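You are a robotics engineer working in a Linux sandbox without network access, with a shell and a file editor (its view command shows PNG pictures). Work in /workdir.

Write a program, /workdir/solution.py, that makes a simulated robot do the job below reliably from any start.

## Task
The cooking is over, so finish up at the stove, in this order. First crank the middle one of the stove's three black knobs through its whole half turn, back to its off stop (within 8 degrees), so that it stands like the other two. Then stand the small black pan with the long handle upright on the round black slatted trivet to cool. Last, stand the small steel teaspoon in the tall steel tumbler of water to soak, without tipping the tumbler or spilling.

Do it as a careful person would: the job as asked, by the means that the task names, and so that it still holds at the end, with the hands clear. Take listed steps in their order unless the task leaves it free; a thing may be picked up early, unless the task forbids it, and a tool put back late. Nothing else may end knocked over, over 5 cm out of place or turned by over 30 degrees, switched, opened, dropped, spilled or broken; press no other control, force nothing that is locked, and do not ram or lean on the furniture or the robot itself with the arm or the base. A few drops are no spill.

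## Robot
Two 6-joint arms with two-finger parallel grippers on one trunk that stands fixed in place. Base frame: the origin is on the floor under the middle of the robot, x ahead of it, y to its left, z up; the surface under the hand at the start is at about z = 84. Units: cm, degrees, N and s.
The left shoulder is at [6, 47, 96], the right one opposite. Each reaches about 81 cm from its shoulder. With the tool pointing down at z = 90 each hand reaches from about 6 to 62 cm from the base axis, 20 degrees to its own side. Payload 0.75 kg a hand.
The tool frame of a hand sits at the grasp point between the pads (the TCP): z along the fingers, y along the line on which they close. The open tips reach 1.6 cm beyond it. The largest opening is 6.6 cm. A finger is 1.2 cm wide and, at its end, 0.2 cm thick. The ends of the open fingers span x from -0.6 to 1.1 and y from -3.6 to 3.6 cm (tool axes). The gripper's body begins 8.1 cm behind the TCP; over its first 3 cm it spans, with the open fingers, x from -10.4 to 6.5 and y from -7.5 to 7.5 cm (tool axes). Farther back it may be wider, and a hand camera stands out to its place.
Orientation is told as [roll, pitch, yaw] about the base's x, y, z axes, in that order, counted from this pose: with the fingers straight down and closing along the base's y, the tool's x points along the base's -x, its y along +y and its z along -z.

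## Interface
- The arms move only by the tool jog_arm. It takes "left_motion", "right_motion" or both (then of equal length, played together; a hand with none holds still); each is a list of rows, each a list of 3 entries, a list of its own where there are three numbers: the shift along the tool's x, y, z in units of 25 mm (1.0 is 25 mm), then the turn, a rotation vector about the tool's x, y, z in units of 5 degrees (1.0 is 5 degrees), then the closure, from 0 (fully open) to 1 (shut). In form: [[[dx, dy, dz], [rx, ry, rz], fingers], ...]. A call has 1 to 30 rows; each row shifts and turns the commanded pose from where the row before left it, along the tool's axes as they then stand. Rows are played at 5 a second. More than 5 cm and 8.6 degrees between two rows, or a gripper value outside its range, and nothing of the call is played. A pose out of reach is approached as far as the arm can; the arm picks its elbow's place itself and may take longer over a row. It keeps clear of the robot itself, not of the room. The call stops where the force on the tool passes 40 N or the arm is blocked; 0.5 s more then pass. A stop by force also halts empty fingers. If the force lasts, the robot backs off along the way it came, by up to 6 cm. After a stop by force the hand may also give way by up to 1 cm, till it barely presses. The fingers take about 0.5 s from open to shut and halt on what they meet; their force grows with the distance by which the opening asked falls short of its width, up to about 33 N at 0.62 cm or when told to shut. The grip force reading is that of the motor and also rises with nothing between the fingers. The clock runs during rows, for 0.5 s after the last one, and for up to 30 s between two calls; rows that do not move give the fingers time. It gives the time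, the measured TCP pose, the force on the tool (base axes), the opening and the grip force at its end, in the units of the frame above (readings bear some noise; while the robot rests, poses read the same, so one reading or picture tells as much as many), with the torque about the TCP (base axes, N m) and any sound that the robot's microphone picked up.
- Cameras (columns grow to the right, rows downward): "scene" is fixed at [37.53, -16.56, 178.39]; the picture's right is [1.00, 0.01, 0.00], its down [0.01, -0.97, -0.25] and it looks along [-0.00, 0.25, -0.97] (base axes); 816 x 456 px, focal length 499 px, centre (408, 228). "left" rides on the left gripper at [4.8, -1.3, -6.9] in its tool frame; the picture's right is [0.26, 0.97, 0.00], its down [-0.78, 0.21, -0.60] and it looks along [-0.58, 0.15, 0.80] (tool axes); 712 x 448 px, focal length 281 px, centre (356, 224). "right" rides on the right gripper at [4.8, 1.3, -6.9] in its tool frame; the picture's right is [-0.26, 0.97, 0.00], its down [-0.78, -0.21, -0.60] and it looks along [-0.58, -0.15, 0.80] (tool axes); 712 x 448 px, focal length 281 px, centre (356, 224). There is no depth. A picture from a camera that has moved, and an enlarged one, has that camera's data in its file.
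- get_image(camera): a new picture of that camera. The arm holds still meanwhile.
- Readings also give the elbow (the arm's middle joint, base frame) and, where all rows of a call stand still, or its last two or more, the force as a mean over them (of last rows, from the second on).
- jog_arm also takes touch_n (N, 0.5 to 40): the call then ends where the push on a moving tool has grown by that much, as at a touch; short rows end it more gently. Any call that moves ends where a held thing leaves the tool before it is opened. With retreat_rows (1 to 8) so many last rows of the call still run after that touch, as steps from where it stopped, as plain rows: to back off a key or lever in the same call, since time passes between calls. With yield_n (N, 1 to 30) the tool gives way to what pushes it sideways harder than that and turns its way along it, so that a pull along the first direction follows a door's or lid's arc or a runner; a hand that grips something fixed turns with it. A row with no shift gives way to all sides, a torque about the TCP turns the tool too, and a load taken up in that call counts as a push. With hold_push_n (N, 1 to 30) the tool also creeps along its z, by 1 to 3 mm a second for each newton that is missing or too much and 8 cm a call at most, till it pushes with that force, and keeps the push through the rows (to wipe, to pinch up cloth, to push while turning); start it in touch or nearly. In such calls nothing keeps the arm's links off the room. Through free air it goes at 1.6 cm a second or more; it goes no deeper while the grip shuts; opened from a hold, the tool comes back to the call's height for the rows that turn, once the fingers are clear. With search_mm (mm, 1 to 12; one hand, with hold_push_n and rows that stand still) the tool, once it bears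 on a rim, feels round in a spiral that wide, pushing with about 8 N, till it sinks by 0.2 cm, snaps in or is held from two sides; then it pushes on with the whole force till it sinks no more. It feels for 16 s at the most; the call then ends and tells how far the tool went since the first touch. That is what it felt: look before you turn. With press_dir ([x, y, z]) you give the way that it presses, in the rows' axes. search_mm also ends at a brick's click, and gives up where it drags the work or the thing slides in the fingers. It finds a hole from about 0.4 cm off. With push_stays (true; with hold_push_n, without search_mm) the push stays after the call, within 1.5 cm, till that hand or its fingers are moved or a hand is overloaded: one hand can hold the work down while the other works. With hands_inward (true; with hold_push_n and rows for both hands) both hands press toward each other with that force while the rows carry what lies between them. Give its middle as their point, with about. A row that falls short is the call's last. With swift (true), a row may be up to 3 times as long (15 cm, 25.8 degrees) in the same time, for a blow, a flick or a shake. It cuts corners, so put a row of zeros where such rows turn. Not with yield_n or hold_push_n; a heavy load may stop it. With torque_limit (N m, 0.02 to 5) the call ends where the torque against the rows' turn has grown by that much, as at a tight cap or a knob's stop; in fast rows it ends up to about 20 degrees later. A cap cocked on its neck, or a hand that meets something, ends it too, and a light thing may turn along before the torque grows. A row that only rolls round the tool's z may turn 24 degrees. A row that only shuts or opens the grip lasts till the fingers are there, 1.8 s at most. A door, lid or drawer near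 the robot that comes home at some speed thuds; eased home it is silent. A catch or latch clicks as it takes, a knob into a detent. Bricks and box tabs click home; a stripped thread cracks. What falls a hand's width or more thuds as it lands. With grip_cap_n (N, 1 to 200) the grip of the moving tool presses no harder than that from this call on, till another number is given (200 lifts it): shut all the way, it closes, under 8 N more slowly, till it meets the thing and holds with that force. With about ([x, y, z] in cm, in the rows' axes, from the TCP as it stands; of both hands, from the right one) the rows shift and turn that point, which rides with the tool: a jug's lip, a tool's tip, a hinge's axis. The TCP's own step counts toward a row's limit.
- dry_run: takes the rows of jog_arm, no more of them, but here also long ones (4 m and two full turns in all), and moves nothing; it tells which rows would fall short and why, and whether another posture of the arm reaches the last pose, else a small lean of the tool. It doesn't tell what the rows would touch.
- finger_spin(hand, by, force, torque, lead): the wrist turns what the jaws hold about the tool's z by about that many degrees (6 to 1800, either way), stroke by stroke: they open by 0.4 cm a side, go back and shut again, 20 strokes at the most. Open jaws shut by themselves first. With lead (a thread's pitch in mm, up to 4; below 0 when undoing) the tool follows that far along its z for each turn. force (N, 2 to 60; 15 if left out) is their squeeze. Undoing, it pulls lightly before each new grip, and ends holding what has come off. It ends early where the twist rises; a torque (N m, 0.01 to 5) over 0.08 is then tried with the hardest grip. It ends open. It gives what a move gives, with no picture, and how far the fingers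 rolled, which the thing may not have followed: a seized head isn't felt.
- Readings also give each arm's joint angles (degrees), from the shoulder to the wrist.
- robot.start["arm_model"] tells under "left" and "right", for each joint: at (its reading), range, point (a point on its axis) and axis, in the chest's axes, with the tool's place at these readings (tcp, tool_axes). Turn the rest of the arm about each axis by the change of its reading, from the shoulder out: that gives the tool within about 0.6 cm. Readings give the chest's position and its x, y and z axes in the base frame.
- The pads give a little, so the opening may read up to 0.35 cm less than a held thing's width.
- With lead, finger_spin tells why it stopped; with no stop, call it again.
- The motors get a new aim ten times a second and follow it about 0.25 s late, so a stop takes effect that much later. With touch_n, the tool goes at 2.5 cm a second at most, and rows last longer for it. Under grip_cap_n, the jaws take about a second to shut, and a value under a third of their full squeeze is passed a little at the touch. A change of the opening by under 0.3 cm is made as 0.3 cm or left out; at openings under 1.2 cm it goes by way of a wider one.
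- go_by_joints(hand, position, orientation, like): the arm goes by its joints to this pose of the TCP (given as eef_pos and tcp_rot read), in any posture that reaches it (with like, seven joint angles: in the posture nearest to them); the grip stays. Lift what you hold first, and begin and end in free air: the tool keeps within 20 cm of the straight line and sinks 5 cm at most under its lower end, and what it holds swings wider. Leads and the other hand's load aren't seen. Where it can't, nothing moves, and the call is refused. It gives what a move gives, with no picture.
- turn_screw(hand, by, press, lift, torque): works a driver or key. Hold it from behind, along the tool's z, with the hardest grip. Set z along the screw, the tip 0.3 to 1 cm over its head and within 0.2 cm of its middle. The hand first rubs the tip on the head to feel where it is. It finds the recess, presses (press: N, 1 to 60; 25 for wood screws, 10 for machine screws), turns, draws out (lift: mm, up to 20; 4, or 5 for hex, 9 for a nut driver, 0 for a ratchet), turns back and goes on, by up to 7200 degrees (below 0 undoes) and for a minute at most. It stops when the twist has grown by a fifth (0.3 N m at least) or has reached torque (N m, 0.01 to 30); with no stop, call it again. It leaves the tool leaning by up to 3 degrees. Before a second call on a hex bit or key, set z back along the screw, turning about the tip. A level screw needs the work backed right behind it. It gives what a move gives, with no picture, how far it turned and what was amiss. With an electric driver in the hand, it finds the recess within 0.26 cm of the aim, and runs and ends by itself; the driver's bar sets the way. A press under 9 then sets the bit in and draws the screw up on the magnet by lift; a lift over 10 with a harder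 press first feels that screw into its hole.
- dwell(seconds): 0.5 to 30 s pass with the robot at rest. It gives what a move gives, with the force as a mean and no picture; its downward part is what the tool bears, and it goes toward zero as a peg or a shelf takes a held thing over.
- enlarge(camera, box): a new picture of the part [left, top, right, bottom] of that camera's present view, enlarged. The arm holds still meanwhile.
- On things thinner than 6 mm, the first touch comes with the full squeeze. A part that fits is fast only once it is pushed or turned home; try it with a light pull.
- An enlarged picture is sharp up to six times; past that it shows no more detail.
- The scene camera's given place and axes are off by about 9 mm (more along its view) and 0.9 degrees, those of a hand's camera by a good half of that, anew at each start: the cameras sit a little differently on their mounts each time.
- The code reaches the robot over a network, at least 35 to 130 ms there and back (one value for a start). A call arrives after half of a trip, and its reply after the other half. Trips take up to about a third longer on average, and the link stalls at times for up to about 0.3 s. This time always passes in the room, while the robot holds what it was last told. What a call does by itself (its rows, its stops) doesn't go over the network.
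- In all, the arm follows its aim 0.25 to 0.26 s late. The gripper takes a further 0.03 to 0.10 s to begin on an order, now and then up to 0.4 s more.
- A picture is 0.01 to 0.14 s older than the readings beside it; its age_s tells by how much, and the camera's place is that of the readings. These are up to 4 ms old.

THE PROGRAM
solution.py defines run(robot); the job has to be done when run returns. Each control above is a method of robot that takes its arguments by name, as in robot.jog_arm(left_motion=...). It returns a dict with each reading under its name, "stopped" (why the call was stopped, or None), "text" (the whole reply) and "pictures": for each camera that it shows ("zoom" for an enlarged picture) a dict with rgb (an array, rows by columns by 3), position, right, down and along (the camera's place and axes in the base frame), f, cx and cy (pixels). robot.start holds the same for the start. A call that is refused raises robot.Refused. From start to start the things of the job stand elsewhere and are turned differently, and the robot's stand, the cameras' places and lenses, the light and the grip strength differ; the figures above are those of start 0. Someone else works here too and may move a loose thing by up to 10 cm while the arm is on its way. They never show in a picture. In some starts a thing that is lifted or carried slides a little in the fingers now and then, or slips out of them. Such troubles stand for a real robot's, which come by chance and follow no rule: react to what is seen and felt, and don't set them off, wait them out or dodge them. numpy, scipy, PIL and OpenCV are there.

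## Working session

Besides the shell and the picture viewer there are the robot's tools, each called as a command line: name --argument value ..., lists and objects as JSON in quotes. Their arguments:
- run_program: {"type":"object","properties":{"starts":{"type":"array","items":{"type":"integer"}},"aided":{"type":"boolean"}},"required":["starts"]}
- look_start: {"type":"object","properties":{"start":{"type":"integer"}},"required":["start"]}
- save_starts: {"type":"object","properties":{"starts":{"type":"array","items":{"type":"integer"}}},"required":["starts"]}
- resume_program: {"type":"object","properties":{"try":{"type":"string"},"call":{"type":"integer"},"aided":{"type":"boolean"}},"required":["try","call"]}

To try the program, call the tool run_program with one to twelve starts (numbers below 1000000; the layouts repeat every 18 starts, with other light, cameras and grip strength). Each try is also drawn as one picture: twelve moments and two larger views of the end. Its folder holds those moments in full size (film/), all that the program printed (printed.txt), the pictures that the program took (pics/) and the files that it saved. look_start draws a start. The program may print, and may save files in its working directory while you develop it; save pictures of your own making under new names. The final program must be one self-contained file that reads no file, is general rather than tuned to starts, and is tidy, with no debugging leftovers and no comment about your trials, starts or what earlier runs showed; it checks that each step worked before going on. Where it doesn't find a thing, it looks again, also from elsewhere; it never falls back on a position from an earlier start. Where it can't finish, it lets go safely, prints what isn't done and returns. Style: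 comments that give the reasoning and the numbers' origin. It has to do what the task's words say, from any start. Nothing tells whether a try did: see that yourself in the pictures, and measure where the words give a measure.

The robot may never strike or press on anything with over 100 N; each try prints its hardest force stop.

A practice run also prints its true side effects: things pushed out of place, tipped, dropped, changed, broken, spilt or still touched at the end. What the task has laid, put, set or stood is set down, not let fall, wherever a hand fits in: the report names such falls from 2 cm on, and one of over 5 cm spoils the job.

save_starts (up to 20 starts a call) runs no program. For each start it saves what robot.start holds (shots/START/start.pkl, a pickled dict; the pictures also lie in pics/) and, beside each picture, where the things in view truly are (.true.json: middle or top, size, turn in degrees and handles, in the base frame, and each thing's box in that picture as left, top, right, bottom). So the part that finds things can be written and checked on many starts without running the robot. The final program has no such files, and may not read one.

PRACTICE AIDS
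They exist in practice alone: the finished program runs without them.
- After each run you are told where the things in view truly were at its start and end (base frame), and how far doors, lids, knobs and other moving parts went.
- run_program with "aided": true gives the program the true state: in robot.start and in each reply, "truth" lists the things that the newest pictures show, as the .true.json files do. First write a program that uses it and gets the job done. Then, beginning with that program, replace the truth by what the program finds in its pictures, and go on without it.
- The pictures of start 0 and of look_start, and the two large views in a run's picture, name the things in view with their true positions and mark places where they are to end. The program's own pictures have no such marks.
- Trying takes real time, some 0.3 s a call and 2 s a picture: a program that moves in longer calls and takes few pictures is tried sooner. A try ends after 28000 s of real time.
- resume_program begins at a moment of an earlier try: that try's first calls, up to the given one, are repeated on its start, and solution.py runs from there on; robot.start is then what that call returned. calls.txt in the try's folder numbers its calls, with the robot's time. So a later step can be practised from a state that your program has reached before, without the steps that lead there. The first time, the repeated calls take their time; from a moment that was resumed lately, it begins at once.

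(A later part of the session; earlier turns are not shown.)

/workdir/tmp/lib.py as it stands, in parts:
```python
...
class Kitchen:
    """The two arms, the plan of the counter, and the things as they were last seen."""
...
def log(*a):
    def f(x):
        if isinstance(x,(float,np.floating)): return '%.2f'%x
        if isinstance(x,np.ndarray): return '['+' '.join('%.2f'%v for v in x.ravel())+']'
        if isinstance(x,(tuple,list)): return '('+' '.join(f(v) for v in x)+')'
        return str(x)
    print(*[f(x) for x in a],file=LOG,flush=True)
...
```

```bash
cd /workdir && cat src/i_pan.py src/j_spoon.py; cat dev/dbg.py dev/x6.py dev/build.sh dev/replay.py tmp/sp.py
```

```text
# ----------------------------------------------------------------------------- step 2: the pan

PAN_GRIP = np.array([-5.9, 0, 3.0])
PAN_CARRY = 3.4  # over the counter: clear of the trivet, and no hard fall should it slip
PAN_OFFSET = 1.8  # the handle draws the pan's weight this far from the bowl's middle


def rim_pose(pan, flip):
    """The hand astride the pan's wall, which leans out by 14 degrees, opposite the handle. Taken
    by that round handle, the heavy pan would swivel between the narrow pads."""
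    return pan.at(PAN_GRIP), pan.axes @ pointing(0, 90 - 14, 90 * flip)


def towed(pan, tumbler):
    """The pan drawn back along its handle till that has room beside the tumbler. The pads turn
    the pan by some degrees as they shut, which swings the handle's end by centimetres."""
    tow = np.clip(2.2 - distance_to_tumbler(handle_points(pan), tumbler), 0, 2.5)
    return Thing(pan.at(-tow * X), pan.axes)


def pan_way(pan, trivet, azimuth):
    """The pan's poses on the way to above the trivet. It turns late, when its handle is free."""
    start, end = (np.array([*place[:2], COUNTER + PAN_CARRY])
                  for place in (pan.place, trivet.place - PAN_OFFSET * heading(azimuth)))
    turn = wrapped(azimuth - pan.azimuth)
    count = int(max(level_distance(start, end) / 1.3, abs(turn) / 3.5)) + 1
    return [Thing(start + (end - start) * part, rotation((pan.azimuth + turn * part ** 2) * UP))
            for part in np.linspace(0, 1, count + 1)[1:]]


def plan_pan(kitchen):
    """The arm, its way round, and the handle's last azimuth: at best to the back, out of the way."""
    pan, tumbler, plans = kitchen.pan, kitchen.tumbler, []
    for azimuth in range(-180, 180, 20):
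        way = pan_way(towed(pan, tumbler), kitchen.trivet, azimuth)
        gap = min(distance_to_tumbler(np.vstack([handle_points(pose), pose.drum(PAN_RADIUS, 4)]), tumbler) for pose in way)
        for arm, flip in itertools.product(kitchen.arms.values(), (1, -1)):
            hands = [rim_pose(pose, flip) for pose in [pan] + way[::-3]]
            room = min(distance_to_tumbler(hand_points(*hand), tumbler) for hand in hands)
            danger = 3 * max(arm.strain(*hand) for hand in hands) + max(0, 1.5 - gap) + max(0, 3 - room)
            plans.append((danger + abs(azimuth) / 120, danger, arm, flip, azimuth))
    _, danger, *plan = min(plans, key=lambda plan: plan[0])
    log("pan plan", danger, plan[0].side, plan[1:])
    if danger > 3:
        raise Trouble("the pan cannot be reached and carried safely")
    return plan


def see_pan(kitchen, arm):
    """Find the standing pan from close by. By the trivet it may lie with one side on its edge."""
    pan, view = kitchen.pan, kitchen.look(arm)
    loose = level_distance(pan.place, kitchen.trivet.place) < TRIVET_RADIUS + PAN_RADIUS - 1
    seen = settle(view, PAN, pan, (0.6, 0.6, 0.7 * loose), (5 * loose, 5 * loose, 0), PAN_HEIGHT * UP)
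    log("see pan", seen.fit, seen.place - pan.place, loose, tru(arm.reply, "pan"))
    if seen.fit < 0.42 or level_distance(seen.place, pan.place) > 2:
        raise Trouble("the pan is no longer where it was seen")
    kitchen.pan = seen


def see_held_pan(kitchen, load):
    """Measure how the pan has sagged and swung about the pads. Only its floor shows well now."""
    arm = load.arm
    kitchen.pan = load.now()
    view = kitchen.look(arm)
    seen = settle(view, PAN[2:], load.unslipped(), (0, 0, 0), (0, 5, 4), PAN_GRIP)
    turn = rotation_vector(load.unslipped().axes.T @ seen.axes)
    log("held pan", arm.reading["t"], seen.fit, seen.place, turn, "tilt", np.degrees(np.arccos(seen.axes[2, 2])), seen.azimuth, "gap", arm.gap, tru(arm.reply, "pan"))
    if arm.gap < 0.1 or seen.fit < 0.35 or np.abs(turn).max() > 16:
        raise Trouble("the pan has slipped in the fingers")
    kitchen.pan = seen
    load.update(seen)


def take_pan(kitchen, arm, flip):
    kitchen.travel(kitchen.ready(arm), *rim_pose(kitchen.pan, flip))
    arm.set_gap(OPENING)
    for back in (9, 3.8):  # the last look is from just over the rim, since someone may move the pan
        place, axes = rim_pose(kitchen.pan, flip)
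        arm.move(place - back * axes[:, 2], axes)
        see_pan(kitchen, arm)
    place, axes = rim_pose(kitchen.pan, flip)
    arm.set_gap(3)
    arm.move(place - 3.4 * axes[:, 2], axes, within=0.25, step=1)
    arm.move(place, axes, step=0.7, tries=1, free=False)
    pan = towed(kitchen.pan, kitchen.tumbler)
    arm.move(pan.at(PAN_GRIP - 1.2 * X * (pan.place != kitchen.pan.place).any()), step=0.4, tries=1, free=False)  # the inner finger tows
    arm.move(pan.at(PAN_GRIP), step=0.4, tries=1, free=False)
    arm.set_gap(0, grip_cap_n=200)
    kitchen.pan = pan
    seen = settle(kitchen.look(arm), PAN[2:], pan, (0.3, 0, 0), (0, 0, 5), PAN_GRIP)
    log("gripped", arm.gap, seen.fit, seen.place - pan.place, seen.azimuth, tru(arm.reply, "pan"), tru(arm.reply, "tumbler"))
    return Load(arm, seen if seen.fit > 0.35 else pan)


def carry_pan(kitchen, load, azimuth):
    """Bring the held pan level over the trivet, wherever that is by now."""
    arm, pan = load.arm, load.now()
    if not 0.1 < arm.gap < 1:
        raise Trouble("the fingers did not get the pan's wall")
    for height in (pan.place[2] + 1.2, COUNTER + PAN_CARRY):  # on the first centimetre the arm learns the weight
        arm.move(*load.hand_for(Thing([*pan.place[:2], height], rotation(pan.azimuth * UP))), within=0.35, step=0.6)
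        see_held_pan(kitchen, load)
    for _ in range(3):
        way = pan_way(load.now(), kitchen.trivet, azimuth)
        for first in range(0, len(way), 9):
            arm.follow([load.hand_for(pose) for pose in way[first:first + 9]])
            see_held_pan(kitchen, load)
        view = scene_view(kitchen.robot)
        view.hide(kitchen.pan.drum(PAN_RADIUS + 0.3, PAN_HEIGHT))
        trivet = find(view, TRIVET, 0.42)
        log("trivet at hover", trivet and (trivet.place - kitchen.trivet.place, trivet.fit))
        if not trivet or level_distance(trivet.place, kitchen.trivet.place) < 1:
            return
        kitchen.trivet = trivet


def let_pan_go(kitchen, load, unloaded):
    """Lower the pan onto whatever is under it, open, and draw the fingers out along its wall."""
    arm, pan = load.arm, load.now()
    floor = COUNTER + TRIVET_HEIGHT * (level_distance(pan.place, kitchen.trivet.place) < TRIVET_RADIUS + 4)
    if arm.gap > 0.1:
        place, axes = load.hand_for(Thing([*pan.place[:2], floor], rotation(pan.azimuth * UP)))
        arm.move(place, axes, step=0.4, tries=1, free=False)
        arm.sag = unloaded  # hands the weight over
        arm.move(place - 0.15 * UP, axes, step=0.4, tries=1, free=False)
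        log("set down", arm.pose()[0] - place, tru(arm.reading, "pan"))
    arm.sag = unloaded
    arm.set_gap(2.2)
    place, axes = arm.pose()
    log("opened", tru(arm.reading, "pan"), tru(arm.reading, "trivet"))
    arm.move(place - 5 * axes[:, 2], step=1, tries=1)


def pan_on_trivet(kitchen):
    """Whether the pan's floor (4.3 cm in radius) and its middle (5.9 cm toward the handle) are well within the trivet."""
    pan, trivet = kitchen.pan, kitchen.trivet
    return level_distance(pan.place, trivet.place) < 4.2 and level_distance(pan.at(5.9 * X), trivet.place) < 5.5


def stand_pan_on_trivet(kitchen):
    """One attempt; True if the look before it shows that none is needed any more."""
    kitchen.survey("pan", "trivet", "tumbler")
    log("survey", [(n, getattr(kitchen, n) and (getattr(kitchen, n).place, getattr(kitchen, n).azimuth)) for n in ("pan", "trivet", "tumbler", "spoon")])
    if kitchen.clearing is None:
        kitchen.clearing = kitchen.pan.place
    if pan_on_trivet(kitchen):
        return True
    arm, flip, azimuth = plan_pan(kitchen)
    load = take_pan(kitchen, arm, flip)
    unloaded = arm.sag
    try:
        carry_pan(kitchen, load, azimuth)
    finally:
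        let_pan_go(kitchen, load, unloaded)
    return False


# --------------------------------------------------------------------------- step 3: the spoon

SPOON_AXIS = np.array([[along, 0, 0.7] for along in np.linspace(SPOON_END, SPOON_TIP, 8)])
HANGING = np.array([[0, 0, -1.0], [0, -1, 0], [-1, 0, 0]])  # bowl down, its back toward x
HANDLE_HEIGHTS = {-1: 0.33, 0: 0.5, 3.3: 1.15, 5: 1.3}       # over the counter, at so many cm toward the bowl


class Pinch:
    """A way to take the lying spoon by the edges of its handle, with the fingertips on the counter.

    The fingers are pitched toward the bowl, lean about the handle, and are rolled by 0 or 180.
    Set askew, they turn the spoon into line as they shut.
    """

    def __init__(self, along, pitch, lean=0, roll=0, skew=0):
        self.along, self.skew, height = along, skew, HANDLE_HEIGHTS[along]
        axes = rotation(lean * X) @ pointing(0, 90 - pitch, roll)
        tips = 0.5 * np.abs(axes[2, :2]).sum()  # the height of the shut tips' middle, 0.5 cm from their corners
        self.hand = Thing([along, 0, height] + ((tips - height) / axes[2, 2] - TIP) * axes[:, 2], axes)
        self.held = Thing(*ORIGIN).carried(self.hand.pose, ORIGIN)
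        # Leaning lifts one tip, which may then miss a low handle; a skew sweeps the bowl about.
        self.doubt = ((0.15 + 0.8 * abs(axes[2, 1])) / height) ** 2 + (skew / 45) ** 2 + (pitch / 110) ** 2
        self.name = along, pitch, lean, roll, skew

    def in_line(self, spoon):
        axes = spoon.axes @ rotation(self.skew * UP)
        return Thing(spoon.at(self.along * X) - self.along * axes[:, 0], axes)

    def pose(self, spoon):
        return self.hand.carried(ORIGIN, spoon.pose).pose


def hover(place, axes):
    return place - 3 * axes[:, 2] + 3 * UP, axes


def risk(kitchen, arm, hands, held=None):
    """Under 1 if the arm is at ease in all these poses and nothing is touched; held is the spoon in tool axes."""
    body = np.vstack([hand_points(*hand) for hand in hands])
    room = min(distance_to_tumbler(body, kitchen.tumbler), distance_to_pan(body, kitchen.pan), body[:, 2].min() - COUNTER + 1)
    if held:
        spoon = np.vstack([held.carried(ORIGIN, hand).at(SPOON_AXIS) for hand in hands])
        room = min(room, distance_to_tumbler(spoon, kitchen.tumbler), distance_to_pan(spoon, kitchen.pan))
    return max(arm.strain(*hand) for hand in hands) + max(0, 2.5 - room) / 1.5


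def hanging(tumbler, azimuth, height, before=0):
    """The spoon upright with its tip that high over the counter, that far before the tumbler's axis."""
    axes = rotation(azimuth * UP) @ HANGING
    return Thing(tumbler.place - before * heading(azimuth) + height * UP - axes @ SPOON_AXIS[-1], axes)


def stations(tumbler, azimuth):
    """Before the tumbler, where the camera sees it past the shut fingers; over it; and in it."""
    over = TUMBLER_HEIGHT + 2
    return hanging(tumbler, azimuth, over, 9), hanging(tumbler, azimuth, over), hanging(tumbler, azimuth, TUMBLER_FLOOR + 0.4)


def joint_way(arm, first, last):
    """Poses between two, with all joints turning evenly: so the wrist rolls the way it has room."""
    start, end = arm.joints(*first), arm.joints(*last)
    return [arm.pose_at(joints) for joints in np.linspace(start, end, int(np.abs(end - start).max() / 7) + 2)[1:]]


def plan_soak(kitchen, spoon):
    """The risk, arm, pinch and azimuth for taking the spoon straight into the tumbler.

    The hand holds it at a slant of 42 degrees: while it lies, that keeps the gripper off the
    counter, and when it hangs, it keeps the fingers off the tumbler's rim.
    """
    arm, pinch = kitchen.nearest(kitchen.tumbler), Pinch(0, 42)
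    grip = pinch.pose(spoon)
    taking, plans = risk(kitchen, arm, [grip, hover(*grip)]), [(2, 0)]
    for azimuth in sorted(range(-90, 91, 15), key=abs) if taking < 1 else ():
        hands = [pinch.pose(goal) for goal in stations(kitchen.tumbler, azimuth)]
        soaking = max(arm.strain(*hand) for hand in hands)
        if soaking < min(plans)[0]:
            plans.append((max(taking, soaking, risk(kitchen, arm, joint_way(arm, hover(*grip), hands[0])[::3], pinch.held)), azimuth))
    danger, azimuth = min(plans, key=lambda plan: plan[0])
    return danger, arm, pinch, azimuth


def lay_way(spoon, goal, lift, count):
    """The spoon's poses on its way over the counter. It turns late, when it has left its neighbours."""
    turn = wrapped(goal.azimuth - spoon.azimuth)
    return [Thing(spoon.place + (goal.place - spoon.place) * part + lift * UP, rotation((spoon.azimuth + turn * part ** 2) * UP))
            for part in np.linspace(0, 1, count)]


def lay_goals(kitchen):
    """Places for the spoon with their drawbacks, across the spot where the pan stood, as that is
    known to be clear. One that only gets it out of a corner means laying it once more."""
    goals = []
    for azimuth in range(-180, 180, 20):
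        options = []
        for shift in itertools.product((0, -3), (0, -3, 3), (0,)):
            goal = Thing(kitchen.clearing + shift - SPOON_MIDDLE * heading(azimuth), rotation(azimuth * UP))
            if level_distance(goal.at(SPOON_AXIS), kitchen.trivet.place).min() > TRIVET_RADIUS + 2:
                options.append((min(2 * plan_soak(kitchen, goal)[0], 1.5) + np.linalg.norm(shift) / 20, goal))
        goals += sorted(options, key=lambda option: option[0])[:1]
    return goals


def plan_lay(kitchen):
    """The arm, pinch, goal and lift for laying the spoon where it can be taken into the tumbler.
    It goes 1.6 cm over the counter, unless the hand has to pass over the tumbler."""
    pinches = [Pinch(*way) for way in itertools.product(HANDLE_HEIGHTS, (-50, -40, -20, 0, 20, 30, 40, 50),
                                                        range(-30, 31, 10), (0, 180), (0, 20, -20, 40, -40))]
    ways = sorted(((drawback + (lift > 2), goal, lift) for drawback, goal in lay_goals(kitchen) for lift in (1.6, 10)), key=lambda way: way[0])
    least, plan = 6, None
    for pinch, arm in itertools.product(sorted(pinches, key=lambda pinch: pinch.doubt), kitchen.arms.values()):
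        spoon = pinch.in_line(kitchen.spoon)
        grip = pinch.pose(spoon)
        if pinch.doubt > least or stretch(arm.side, *grip) > 60.5:
            continue
        taking = risk(kitchen, arm, [grip, hover(*grip)])
        for drawback, goal, lift in ways:
            if taking > 1 or pinch.doubt + 1.5 * taking + drawback > least:
                break
            hands = [pinch.pose(pose) for pose in lay_way(spoon, goal, lift, 7) + [goal]]
            if np.abs(np.diff([arm.joints(*hand) for hand in hands], axis=0)).max() < 180:  # no joint meets its limit
                laying = max(taking, risk(kitchen, arm, hands + [hover(*hands[-1])], pinch.held))
                if laying < 1 and pinch.doubt + 1.5 * laying + drawback < least:
                    least, plan = pinch.doubt + 1.5 * laying + drawback, (arm, pinch, goal, lift)
                    note = laying
    if not plan:
        raise Trouble("the spoon cannot be reached safely")
    log("lay plan", least, note, plan[0].side, plan[1].name, plan[2].place, plan[2].azimuth, plan[3])
    return plan


def take_spoon(kitchen, arm, pinch):
    kitchen.travel(kitchen.ready(arm), *hover(*pinch.pose(pinch.in_line(kitchen.spoon))))
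    arm.set_gap(OPENING)
    for above in (3, 0):  # the last look is from close by, since someone may move the spoon
        place, axes = hover(*pinch.pose(pinch.in_line(kitchen.spoon)))
        arm.move(place + above * UP, axes)
        seen = settle(kitchen.look(arm), SPOON, kitchen.spoon, (0.5, 0.5, 0), (0, 0, 3), SPOON_MIDDLE * X)
        log("see spoon", seen.fit, seen.place - kitchen.spoon.place, seen.azimuth, tru(arm.reply, "spoon"))
        if seen.fit < 0.5:
            raise Trouble("the spoon is no longer where it was seen")
        kitchen.spoon = seen
    place, axes = pinch.pose(pinch.in_line(seen))
    arm.set_gap(2.4 + abs(pinch.skew) / 40)
    arm.move(place + 1.8 * UP, axes, within=0.25, step=1)
    for gap in (1.3, 0):  # the soft arm rests on the counter, and follows as leaning tips shut and rise
        arm.move(place - 0.4 * UP, axes, step=0.4, tries=1, free=False)
        arm.set_gap(gap, grip_cap_n=200)
    log("spoon gripped", arm.gap, arm.pose()[0] - place, tru(arm.reading, "spoon"))
    if not 0.15 < arm.gap < 1.2:
        arm.set_gap(2.4)
        raise Trouble("the fingers did not get the spoon's handle")


def lay_spoon(kitchen):
    arm, pinch, goal, lift = plan_lay(kitchen)
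    take_spoon(kitchen, arm, pinch)
    spoon = pinch.in_line(kitchen.spoon)
    count = int(max(level_distance(spoon.place, goal.place) / 1.5, abs(wrapped(goal.azimuth - spoon.azimuth)) / 4)) + 2
    way = [pinch.pose(pose) for pose in lay_way(spoon, goal, lift, count)]
    arm.move(*way[0], step=0.8)
    log("lifted", arm.gap, tru(arm.reading, "spoon"))
    arm.follow(way[1:])
    kitchen.look(arm)
    log("carried", arm.gap, tru(arm.reply, "spoon"))
    place, axes = pinch.pose(goal)
    arm.move(place - 0.2 * UP, axes, step=0.6, tries=1, free=False)
    log("laid", arm.gap, tru(arm.reading, "spoon"))
    arm.set_gap(2.4)
    arm.move(*hover(*arm.pose()), step=1, tries=1)
    log("left", tru(arm.reading, "spoon"))


def soak_spoon(kitchen, arm, pinch, azimuth):
    other = kitchen.arms["left"]
    take_spoon(kitchen, arm, pinch)
    load = Load(arm, pinch.held.carried(ORIGIN, arm.pose()))
    kitchen.look(arm); log("DATA grip", tru(arm.reply, "spoon"))
    arm.move(*hover(*arm.pose()), step=0.8, tries=1)
    kitchen.look(arm); log("DATA lifted", arm.gap, load.now().at([3.2, 0, .7]), tru(arm.reply, "spoon"))
    arm.follow(joint_way(arm, arm.pose(), load.hand_for(stations(kitchen.tumbler, azimuth)[0])))
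    pose = kitchen.tumbler.place + [4, 24, 18], pointing(-100, 50)
    kitchen.travel(other, *pose); other.move(*pose); other.set_gap(6.6); kitchen.look(other)
    for k in range(3):
        arm.move(*load.hand_for(stations(kitchen.tumbler, azimuth)[k]), within=0.3, step=1.0 if k < 2 else 0.7, tries=3 if k < 2 else 1, free=k < 2)
        view = kitchen.look(arm)
        if k == 0:
            seen = settle(view, TUMBLER, kitchen.tumbler, (0.6, 0.6, 0)); log("see tumbler", seen.fit, seen.place - kitchen.tumbler.place)
            if seen.fit > 0.5: kitchen.tumbler = seen
        kitchen.look(other)
        log("DATA station", k, arm.gap, load.now().at([3.2, 0, .7]) - kitchen.tumbler.place, tru(other.reply, "spoon"), tru(other.reply, "tumbler"))
    arm.set_gap(3.5)
    place, axes = arm.pose()
    arm.move(place - 6 * axes[:, 2] + 2 * UP, step=0.8, tries=1)
    arm.set_gap(6.6); kitchen.look(arm); kitchen.look(other)
    log("DATA end", tru(other.reply, "spoon"), tru(other.reply, "tumbler"))


def stand_spoon_in_tumbler(kitchen):
    kitchen.survey("pan", "trivet", "tumbler", "spoon")
    danger, *plan = plan_soak(kitchen, kitchen.spoon)
    log("soak plan", kitchen.spoon.place, kitchen.spoon.azimuth, danger, plan[0].side, plan[2])
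    if danger < 0.8:
        soak_spoon(kitchen, *plan)
        return True
    lay_spoon(kitchen)
    return False




np.set_printoptions(precision=2, suppress=True, linewidth=250, legacy='1.25')
import sys as _s
LOG=_s.stdout if __name__=='lib' else open('log.txt','w')
def log(*a):
    def f(x):
        if isinstance(x,(float,np.floating)): return '%.2f'%x
        if isinstance(x,np.ndarray): return '['+' '.join('%.2f'%v for v in x.ravel())+']'
        if isinstance(x,(tuple,list)): return '('+' '.join(f(v) for v in x)+')'
        return str(x)
    print(*[f(x) for x in a],file=LOG,flush=True)
def truth(r,name):
    t=r.get('truth') or []
    t=t['things'] if isinstance(t,dict) else t
    return ([x for x in t if x['name']==name and 'centre' in x]+[None])[0]
def lagrec(side,*a):
    if __name__!='lib':
        import json; print(json.dumps([side]+[x.tolist() if isinstance(x,np.ndarray) else x for x in a]),file=open('lag.txt','a'))
def tru(r,n):
    t=truth(r,{'pan':'small black tempering pan','spoon':'teaspoon','tumbler':'steel tumbler'}.get(n,n))
    return 'T:%s -'%n if not t else 'T:%s %s yaw %s tilt %s z %s'%(n,t['centre'],t.get('yaw'),t.get('tilt'),t.get('foot_top_z'))


def run(robot):
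    K = Kitchen(robot)
    for _ in range(4):
        try:
            if stand_pan_on_trivet(K): break
        except Trouble as e: log('TROUBLE', e)
#!/bin/bash
# build.sh out [extra dev files]
out=$1; shift; cd /workdir; cat src/[a-z]_*.py dev/dbg.py "$@" > $out
"""views of a run, posed as in its log"""
import sys,glob,re,os; sys.path[:0]=['dev','tmp']
import lib; from lib import *; import dio; from t1 import Fake,fake
def nums(s): return np.array([float(x) for x in re.findall(r'-?\d+\.?\d*',s)])
def looks(run):
    """(file, side, view, following lines)"""
    L=open(run+'/log.txt').read().split('\n'); out=[]
    files={h:sorted(glob.glob(run+f'/pics/*_{h}.png'))[1:] for h in SIDES}; cs={}
    for i,l in enumerate(L):
        w=l.split()
        if len(w)>1 and w[1] in('fingers','look'):
            h=w[0]; f=files[h].pop(0)
            if w[1]=='fingers': cs[h]=nums(l); continue
            n=nums(l[l.index('shift'):]); g=re.search(r'gap (\d+\.\d+)',l); g=float(g[1]) if g else (lambda m:float(m[1]) if m else 6.59)(re.search(r'^held.*gap (\d+\.\d+)',L[i+1])); A=Arm(Fake(fake(dio.loadpic(f),h,g)),h)
            A.shift,A.tilt,A.roll=n[:3],rotation(n[3:6]),rotation(n[6]*UP); e=cs[h]; A.seat=A.given_seat[0]+e[:3],rotation(e[3:6] if len(e)>6 else np.zeros(3))@A.given_seat[1]
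            out.append((f,h,A.picture(),L[i+1:i+3],A))
    return out
class Tiles:
    def __init__(s,run,k):
        z=sorted(glob.glob(run+'/pics/*_zoom.png'))[4*k:4*k+4]; s.z=[dio.loadpic(f) for f in z]
        s.s=dio.loadpic([f for f in sorted(glob.glob(run+'/pics/*_scene.png')) if f<z[0]][-1])
    def get_image(s,camera): return {'pictures':{'scene':s.s}}
    def enlarge(s,camera,box): return {'pictures':{'zoom':s.z.pop(0)}}
def scene(run,k=0): return scene_view(Tiles(run,k))
def top(v,box,z,cell,gamma=.7):
    P=plane_grid(box,z,cell); im=cv2.remap(v.rgb,v.pixels(P).astype(np.float32),None,cv2.INTER_LINEAR)
    return (255*(im.clip(0,255)/255)**gamma).astype(np.uint8)[::-1,::-1].copy()
import sys,time; sys.path[:0]=['dev','tmp']
from lib import *; import dio
class F: pass
for s,d in ((0,[0,0,0]),(1,[0,5,0]),(14,[5,5,0])):
    r=F(); r.start=dio.start(s); K=Kitchen(r); d=np.array(d); print('start',s)
    K.trivet=Thing(np.array([38,28,84])+d); K.tumbler=Thing(np.array([44,-17,84])+d); K.pan=Thing(np.array([36.2,28,85.8])+d); K.clearing=np.array([42,4.2,84])+d
    for m in ([0,0,0],[.7,-8.2,0],[1.4,6.2,0],[-7,3,0],[0,-10,0],[0,-6,0]):
        K.spoon=Thing(np.array([55,-1.8,84])+d+m,rotation(-90*UP)); t=time.time()
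        p=plan_soak(K,K.spoon); print(m,'direct %.2f'%p[0],p[3],end=' ')
        try: g=plan_lay(K)[2]; p=plan_soak(K,g); print('      then %.2f'%p[0],p[3],'%.1fs'%(time.time()-t))
        except Trouble as e: print(e)
```

View /workdir/start0/pics/000_scene.png

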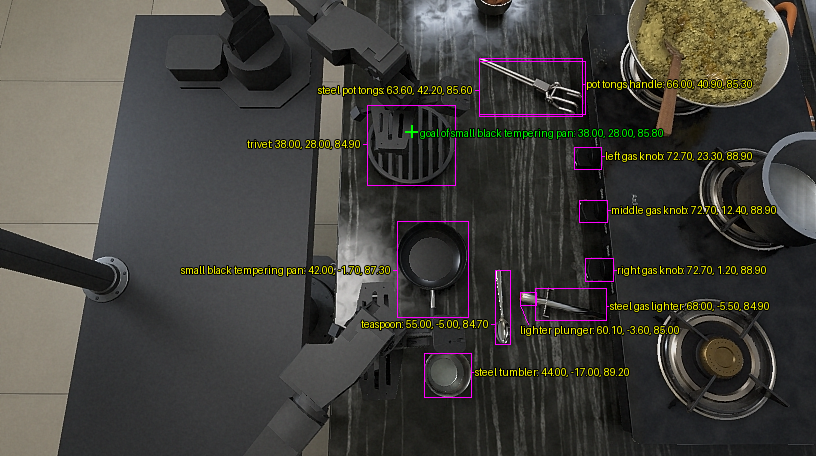

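```bash
cd /workdir && cat > dev/x7.py <<'EOF'


def run(robot):
    K = Kitchen(robot)
    for step, n in ((stand_pan_on_trivet, 4), (stand_spoon_in_tumbler, 5)):
        for _ in range(n):
            try:
                if step(K): break
            except Trouble as e: log('TROUBLE', e)
EOF
dev/build.sh solution.py dev/x7.py && python -m pyflakes solution.py 2>/dev/null | head; python -c "import ast;ast.parse(open('solution.py').read())"; dev/build.sh tmp/lib.py; python tmp/sp.py 2>&1 | tail -45
```

```text
start 0
[0, 0, 0] direct 2.00 0 lay plan 1.15 0.41 left (-1 40 0 0 20) [38.99 3.11 84.00] 20.00 1.60
      then 0.00 0 1.4s
[0.7, -8.2, 0] direct 2.00 0 lay plan 2.48 0.85 left (-1 50 0 0 40) [38.80 4.20 84.00] 0.00 1.60
      then 0.00 0 3.6s
[1.4, 6.2, 0] direct 2.00 0 lay plan 0.75 0.24 left (3.30 40 10 0 20) [38.80 4.20 84.00] 0.00 1.60
      then 0.00 0 1.5s
[-7, 3, 0] direct 2.00 0 lay plan 0.28 0.00 left (-1 30 0 0 0) [38.80 4.20 84.00] 0.00 1.60
      then 0.00 0 1.2s
[0, -10, 0] direct 2.00 0 lay plan 3.37 0.33 right (5 -40 10 180 20) [44.45 6.26 84.00] -140.00 10
      then 2.00 0 4.7s
[0, -6, 0] direct 2.00 0 lay plan 2.18 0.73 left (0 50 0 0 40) [38.99 3.11 84.00] 20.00 1.60
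      then 0.00 0 1.9s
start 1
[0, 0, 0] direct 2.00 0 lay plan 0.76 0.25 left (3.30 40 10 0 20) [38.99 8.11 84.00] 20.00 1.60
      then 0.00 0 1.2s
[0.7, -8.2, 0] direct 2.00 0 lay plan 1.89 0.56 left (0 40 20 0 20) [38.99 8.11 84.00] 20.00 1.60
      then 0.00 0 2.5s
[1.4, 6.2, 0] direct 2.00 0 lay plan 0.36 0.00 left (0 30 0 0 20) [38.99 8.11 84.00] 20.00 1.60
      then 0.00 0 1.0s
[-7, 3, 0] direct 2.00 0 lay plan 0.09 0.00 left (3.30 30 0 0 0) [38.99 8.11 84.00] 20.00 1.60
      then 0.00 0 0.7s
[0, -10, 0] direct 2.00 0 lay plan 2.40 0.87 left (-1 40 10 0 20) [38.99 8.11 84.00] 20.00 1.60
      then 0.00 0 3.1s
[0, -6, 0] direct 2.00 0 lay plan 1.25 0.39 left (0 40 10 0 20) [38.99 8.11 84.00] 20.00 1.60
      then 0.00 0 1.2s
start 14
[0, 0, 0] direct 2.00 0 lay plan 1.48 0.45 left (0 40 10 0 20) [43.99 5.11 84.00] 20.00 1.60
      then 0.00 0 1.1s
[0.7, -8.2, 0] direct 2.00 0 lay plan 2.50 0.87 left (-1 50 0 0 40) [44.55 7.14 84.00] 40.00 1.60
      then 0.00 0 0.9s
[1.4, 6.2, 0] direct 2.00 0 lay plan 1.20 0.34 left (-1 40 0 0 20) [43.99 5.11 84.00] 20.00 1.60
      then 0.00 0 1.5s
[-7, 3, 0] direct 2.00 0 lay plan 0.51 0.00 left (0 30 0 0 20) [43.99 5.11 84.00] 20.00 1.60
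      then 0.00 0 1.3s
[0, -10, 0] direct 2.00 0 the spoon cannot be reached safely
[0, -6, 0] direct 2.00 0 lay plan 2.36 0.85 left (0 50 0 0 40) [44.55 7.14 84.00] 40.00 1.60
      then 0.00 0 1.1s
```

run_program --starts '[4,2,14]' --aided true

```text
start 4: the program ran to its end; ended at 252 s after 171 calls; force stops 0; side effects: none; picture: runs/022_start4/film.png
truly, at the start (base frame, cm): middle gas knob middle [72.7, 12.4, 88.9], turned to 180.0 degrees (shut 0.0, open 180.0); small black tempering pan middle [42.0, -1.7, 87.3], turned -90.0 degrees; trivet top [38.0, 28.0, 85.8], turned -90.0 degrees; teaspoon middle [55.0, -5.0, 84.7], turned -90.0 degrees; tumbler top [44.0, -17.0, 84.4], turned -90.0 degrees; steel tumbler middle [44.0, -17.0, 89.2], turned -90.0 degrees; trivet middle [38.0, 28.0, 84.9], turned -90.0 degrees; lighter plunger middle [60.1, -3.6, 85.0], slid to -0.0 (shut 0.0, open 1.4); kitchen scale middle [40.0, -42.0, 84.9], turned -86.0 degrees; steel gas lighter middle [68.0, -5.5, 84.9], turned 166.0 degrees
truly, at the end (base frame, cm): middle gas knob middle [72.7, 12.4, 88.9], turned to 180.0 degrees (shut 0.0, open 180.0); small black tempering pan middle [42.1, 27.9, 89.1], turned 1.0 degrees; trivet top [38.0, 28.0, 85.8], turned -90.0 degrees; teaspoon middle [42.4, 3.8, 84.7], turned 21.0 degrees; tumbler top [44.0, -17.0, 84.4], turned -90.0 degrees; steel tumbler middle [44.0, -17.0, 89.2], turned -90.0 degrees; trivet middle [38.0, 28.0, 84.9], turned -90.0 degrees; lighter plunger middle [63.2, 0.5, 85.0], slid to -0.0 (shut 0.0, open 1.4); steel gas lighter middle [70.4, -3.3, 84.9], turned 152.0 degrees; right gas knob middle [72.7, 1.2, 88.9], turned to -0.0 degrees (shut 0.0, open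 180.0); kitchen scale tare button middle [31.8, -48.1, 85.9], slid to -0.0 (shut 0.0, open 0.2); top drawer middle [48.8, 33.5, 72.3], slid to 0.0 (shut 0.0, open 47.5); kitchen scale middle [40.0, -42.0, 84.9], turned -86.0 degrees; left gas knob middle [72.7, 23.3, 88.9], turned to -0.0 degrees (shut 0.0, open 180.0)
truly, parts that move: middle gas knob turns from 0 (shut) to 180 (open) degrees: 180 at the start, 180 to 180 on the way, 180 at the end; lighter plunger slides from 0 (shut) to 14 (open) mm: -0 at the start, -0 to -0 on the way, -0 at the end; kitchen scale tare button slides from 0 (shut) to 2 (open) mm: -0 at the start, -0 to -0 on the way, -0 at the end; left gas knob turns from 0 (shut) to 180 (open) degrees: -0 at the start, -0 to -0 on the way, -0 at the end; right gas knob turns from 0 (shut) to 180 (open) degrees: -0 at the start, -0 to -0 on the way, -0 at the end; pot tongs handle turns from -6 (shut) to 35 (open) degrees: -6 at the start, -6 to -6 on the way, -6 at the end; top drawer slides from 0 (shut) to 475 (open) mm: 0 at the start, 0 to 0 on the way, 0 at the end

start 2: the program ran to its end; ended at 277 s after 183 calls; force stops 0; side effects: none; picture: runs/022_start2/film.png
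truly, at the start (base frame, cm): middle gas knob middle [72.7, 17.4, 88.9], turned to 180.0 degrees (shut 0.0, open 180.0); small black tempering pan middle [42.0, 3.2, 87.3], turned -90.0 degrees; trivet top [38.0, 33.0, 85.8], turned -90.0 degrees; teaspoon middle [55.0, 0.0, 84.7], turned -90.0 degrees; trivet middle [38.0, 33.0, 84.9], turned -90.0 degrees; steel tumbler middle [44.0, -12.0, 89.2], turned -90.0 degrees; lighter plunger middle [60.1, 1.4, 85.0], slid to -0.0 (shut 0.0, open 1.4); kitchen scale middle [40.0, -37.0, 84.9], turned -86.0 degrees; left gas knob middle [72.7, 28.3, 88.9], turned to -0.0 degrees (shut 0.0, open 180.0); kitchen scale tare button middle [31.8, -43.1, 85.9], slid to -0.0 (shut 0.0, open 0.2); steel gas lighter middle [68.0, -0.5, 84.9], turned 166.0 degrees; right gas knob middle [72.7, 6.2, 88.9], turned to -0.0 degrees (shut 0.0, open 180.0); pot tongs handle middle [66.0, 45.9, 85.3], turned to -6.0 degrees (shut -6.0, open 35.0); steel pot tongs middle [63.6, 47.2, 85.6], turned 151.0 degrees
truly, at the end (base frame, cm): middle gas knob middle [72.7, 17.4, 88.9], turned to 180.0 degrees (shut 0.0, open 180.0); small black tempering pan middle [41.8, 33.0, 89.1], turned 1.0 degrees; teaspoon middle [46.0, -12.4, 91.1], turned 174.0 degrees; tumbler top [44.0, -12.0, 84.4], turned -90.0 degrees; steel tumbler middle [44.0, -12.0, 89.2], turned -90.0 degrees; lighter plunger middle [60.1, 1.4, 85.0], slid to -0.0 (shut 0.0, open 1.4); trivet middle [38.0, 33.0, 84.9], turned -90.0 degrees; steel gas lighter middle [68.0, -0.5, 84.9], turned 166.0 degrees; right gas knob middle [72.7, 6.2, 88.9], turned to -0.0 degrees (shut 0.0, open 180.0); kitchen scale middle [40.0, -37.0, 84.9], turned -86.0 degrees; left gas knob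 middle [72.7, 28.3, 88.9], turned to -0.0 degrees (shut 0.0, open 180.0); kitchen scale tare button middle [31.8, -43.1, 85.9], slid to -0.0 (shut 0.0, open 0.2); tall steel besan tin lid middle [65.0, -35.0, 96.5], turned -90.0 degrees; tall steel besan tin middle [65.0, -35.0, 90.5], turned -90.0 degrees; pot tongs handle middle [66.0, 45.9, 85.3], turned to -6.0 degrees (shut -6.0, open 35.0); steel pot tongs middle [63.6, 47.2, 85.6], turned 151.0 degrees
truly, parts that move: middle gas knob turns from 0 (shut) to 180 (open) degrees: 180 at the start, 180 to 180 on the way, 180 at the end; lighter plunger slides from 0 (shut) to 14 (open) mm: -0 at the start, -0 to -0 on the way, -0 at the end; left gas knob turns from 0 (shut) to 180 (open) degrees: -0 at the start, -0 to -0 on the way, -0 at the end; kitchen scale tare button slides from 0 (shut) to 2 (open) mm: -0 at the start, -0 to -0 on the way, -0 at the end; right gas knob turns from 0 (shut) to 180 (open) degrees: -0 at the start, -0 to -0 on the way, -0 at the end; pot tongs handle turns from -6 (shut) to 35 (open) degrees: -6 at the start, -6 to -6 on the way, -6 at the end

start 14: the program ran to its end; ended at 176 s after 118 calls; force stops 0; side effects: none; picture: runs/022_start14/film.png
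truly, at the start (base frame, cm): middle gas knob middle [77.7, 17.4, 88.9], turned to 180.0 degrees (shut 0.0, open 180.0); small black tempering pan middle [47.0, 3.3, 87.3], turned -90.0 degrees; trivet top [43.0, 33.0, 85.8], turned -90.0 degrees; teaspoon middle [60.0, 0.0, 84.7], turned -90.0 degrees; tumbler top [49.0, -12.0, 84.4], turned -90.0 degrees; steel tumbler middle [49.0, -12.0, 89.2], turned -90.0 degrees; trivet middle [43.0, 33.0, 84.9], turned -90.0 degrees; kitchen scale middle [45.0, -37.0, 84.9], turned -86.0 degrees; lighter plunger middle [65.1, 1.4, 85.0], slid to -0.0 (shut 0.0, open 1.4); kitchen scale tare button middle [36.8, -43.1, 85.9], slid to -0.0 (shut 0.0, open 0.2); steel gas lighter middle [73.0, -0.5, 84.9], turned 166.0 degrees; tall steel besan tin lid middle [70.0, -35.0, 96.5], turned -90.0 degrees
truly, at the end (base frame, cm): middle gas knob middle [77.7, 17.4, 88.9], turned to 180.0 degrees (shut 0.0, open 180.0); small black tempering pan middle [46.8, 33.2, 89.1], turned 0.0 degrees; trivet top [43.0, 33.0, 85.8], turned -90.0 degrees; teaspoon middle [50.9, -12.9, 91.1], turned -173.0 degrees; tumbler top [49.0, -12.0, 84.4], turned -90.0 degrees; steel tumbler middle [49.0, -12.0, 89.2], turned -90.0 degrees; lighter plunger middle [65.4, 1.9, 85.0], slid to -0.0 (shut 0.0, open 1.4); steel gas lighter middle [73.1, -0.4, 84.9], turned 163.0 degrees; right gas knob middle [77.7, 6.2, 88.9], turned to -0.0 degrees (shut 0.0, open 180.0); kitchen scale middle [45.0, -37.0, 84.9], turned -86.0 degrees; trivet middle [43.0, 33.0, 84.9], turned -90.0 degrees; left gas knob middle [77.7, 28.3, 88.9], turned to -0.0 degrees (shut 0.0, open 180.0); kitchen scale tare button middle [36.8, -43.1, 85.9], slid to -0.0 (shut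 0.0, open 0.2); tall steel besan tin lid middle [70.0, -35.0, 96.5], turned -90.0 degrees; tall steel besan tin middle [70.0, -35.0, 90.5], turned -90.0 degrees; pot tongs handle middle [71.0, 45.9, 85.3], turned to -6.0 degrees (shut -6.0, open 35.0)
truly, parts that move: middle gas knob turns from 0 (shut) to 180 (open) degrees: 180 at the start, 180 to 180 on the way, 180 at the end; lighter plunger slides from 0 (shut) to 14 (open) mm: -0 at the start, -0 to -0 on the way, -0 at the end; kitchen scale tare button slides from 0 (shut) to 2 (open) mm: -0 at the start, -0 to -0 on the way, -0 at the end; left gas knob turns from 0 (shut) to 180 (open) degrees: -0 at the start, -0 to -0 on the way, -0 at the end; right gas knob turns from 0 (shut) to 180 (open) degrees: -0 at the start, -0 to -0 on the way, -0 at the end; top drawer slides from 0 (shut) to 475 (open) mm: 0 at the start, 0 to 0 on the way, 0 at the end; pot tongs handle turns from -6 (shut) to 35 (open) degrees: -6 at the start, -6 to -6 on the way, -6 at the end
```

```bash
cd /workdir; grep -v " move \| look \|^find\|swing" runs/022_start4/log.txt | cut -c1-260
```

```text
handle -91.00 1.00 0.45
survey ((pan ([42.67 6.74 84.00] -91.00)) (trivet ([38.93 31.26 84.00] 0.00)) (tumbler ([44.48 -14.46 84.00] 0.00)) (spoon ([55.61 0.72 84.00] -90.74)))
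pan plan 0 left (-1 0)
left fingers [-0.95 0.63 0.62 0.26 -0.39 0.27] 1.00 0.24
see pan 0.74 [0.11 -0.10 0.00] False T:pan [42.0, -1.7, 87.3] yaw -90.0 tilt 0 z [84.0, 90.7]
see pan 0.70 [-0.01 0.09 0.00] False T:pan [42.0, -1.7, 87.3] yaw -90.0 tilt 0 z [84.0, 90.7]
gripped 0.62 0.61 [0.02 -0.12 0.00] -90.81 T:pan [42.1, -0.1, 87.3] yaw -90.0 tilt 0 z [84.0, 90.7] T:tumbler [44.0, -17.0, 89.2] yaw -90.0 tilt 0 z [84.0, 94.4]
held pan 38.70 0.68 [43.25 8.55 84.99] [-0.00 2.43 1.87] tilt 2.39 -89.03 gap 0.60 T:pan [42.6, -0.1, 88.0] yaw -89.0 tilt 3 z [83.9, 92.0]
held pan 41.00 0.68 [42.84 8.53 87.30] [-0.00 2.45 1.87] tilt 0.14 -90.67 gap 0.60 T:pan [42.1, 0.0, 90.6] yaw -91.0 tilt 1 z [87.1, 94.1]
held pan 44.40 0.67 [41.00 16.68 87.44] [-0.00 2.45 1.87] tilt 0.55 -79.64 gap 0.60 T:pan [41.1, 8.2, 90.5] yaw -80.0 tilt 1 z [87.0, 94.1]
held pan 47.70 0.68 [38.85 23.93 87.64] [-0.00 2.49 1.88] tilt 0.50 -48.71 gap 0.60 T:pan [41.8, 16.8, 91.1] yaw -48.0 tilt 1 z [87.6, 94.5]
held pan 50.90 0.66 [37.16 31.32 87.53] [-0.00 2.43 1.87] tilt 0.49 0.32 gap 0.60 T:pan [42.2, 28.0, 91.2] yaw 0.0 tilt 2 z [87.5, 94.9]
trivet at hover ([0.05 -0.08 0.00] 0.70)
set down [-0.12 -0.01 -0.06] T:pan [42.1, 27.9, 89.4] yaw 0.0 tilt 2 z [85.7, 93.0]
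opened T:pan [42.1, 27.9, 89.1] yaw 1.0 tilt 0 z [85.8, 92.5] T:trivet [38.0, 28.0, 84.9] yaw -90.0 tilt 0 z [84.0, 85.8]
handle -1.50 0.97 0.72
survey ((pan ([37.40 30.89 85.80] -1.50)) (trivet ([39.03 31.17 84.00] 0.00)) (tumbler ([44.31 -14.32 84.00] 0.00)) (spoon ([55.59 0.72 84.00] -90.60)))
handle -1.50 0.99 0.71
soak plan [55.59 0.72 84.00] -90.58 2 right 0
lay plan 1.21 0.05 left (-1 40 0 0 40) [39.66 5.65 84.00] 20.00 1.60
see spoon 0.80 [0.00 -0.10 0.00] -90.84 T:spoon [55.0, -5.0, 84.7] yaw -90.0 tilt 0 z [84.0, 85.4]
see spoon 0.85 [-0.03 -0.04 0.00] -91.50 T:spoon [55.0, -5.0, 84.7] yaw -90.0 tilt 0 z [84.0, 85.4]
spoon gripped 0.00 [0.25 0.05 0.55] T:spoon [57.2, -4.8, 84.7] yaw -57.0 tilt 17 z [83.6, 85.9]
TROUBLE the fingers did not get the spoon's handle
handle -1.50 1.00 0.73
soak plan [56.09 0.45 84.00] -59.25 2 right 0
lay plan 0.79 0.17 left (-1 40 0 0 20) [39.66 5.65 84.00] 20.00 1.60
see spoon 0.50 [-0.01 -0.51 0.00] -55.49 T:spoon [57.2, -4.8, 84.7] yaw -57.0 tilt 18 z [83.6, 85.9]
TROUBLE the spoon is no longer where it was seen
handle -1.50 1.00 0.70
soak plan [56.09 0.45 84.00] -59.25 2 right 0
lay plan 0.79 0.17 left (-1 40 0 0 20) [39.66 5.65 84.00] 20.00 1.60
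see spoon 0.52 [0.20 -0.42 0.00] -57.49 T:spoon [57.2, -4.8, 84.7] yaw -57.0 tilt 18 z [83.6, 85.9]
see spoon 0.68 [-0.11 0.13 0.00] -59.52 T:spoon [57.2, -4.8, 84.7] yaw -57.0 tilt 18 z [83.6, 85.9]
spoon gripped 0.14 [0.18 -0.25 0.40] T:spoon [58.4, -3.9, 85.4] yaw -29.0 tilt 91 z [83.0, 87.8]
TROUBLE the fingers did not get the spoon's handle
handle -1.50 0.97 0.70
right fingers [0.37 0.35 -0.33 -0.02 0.15 0.01] 1.00 0.16
soak plan [56.80 1.25 84.00] -27.57 2 right 0
lay plan 0.40 0.07 left (0 50 0 0 0) [39.66 5.65 84.00] 20.00 1.60
see spoon 0.55 [-0.05 -0.14 0.00] -28.57 T:spoon [58.9, -2.7, 84.7] yaw -25.0 tilt 18 z [83.6, 85.9]
see spoon 0.51 [-0.02 0.12 0.00] -29.64 T:spoon [58.9, -2.7, 84.7] yaw -25.0 tilt 18 z [83.6, 85.9]
spoon gripped 0.14 [0.02 -0.11 0.14] T:spoon [58.8, -2.7, 85.2] yaw -19.0 tilt 92 z [83.0, 87.4]
TROUBLE the fingers did not get the spoon's handle
handle -1.50 1.01 0.70
soak plan [56.66 2.03 84.00] -27.90 2 right 0
lay plan 0.30 0.00 left (0 50 0 0 0) [39.66 5.65 84.00] 20.00 1.60
see spoon 0.61 [-0.11 0.02 0.00] -26.86 T:spoon [58.9, -1.9, 84.7] yaw -26.0 tilt 5 z [83.9, 85.5]
see spoon 0.62 [0.08 -0.06 0.00] -26.75 T:spoon [58.9, -1.9, 84.7] yaw -26.0 tilt 5 z [83.9, 85.5]
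spoon gripped 0.69 [0.18 -0.13 0.13] T:spoon [58.8, -2.0, 84.7] yaw -25.0 tilt 3 z [83.9, 85.5]
lifted 0.69 T:spoon [58.7, -1.9, 86.0] yaw -25.0 tilt 4 z [85.2, 86.8]
carried 0.69 T:spoon [42.2, 3.8, 86.3] yaw 21.0 tilt 2 z [85.4, 87.1]
laid 0.69 T:spoon [42.4, 3.8, 84.8] yaw 21.0 tilt 2 z [83.9, 85.7]
left T:spoon [42.4, 3.8, 84.7] yaw 21.0 tilt 0 z [84.0, 85.4]
```

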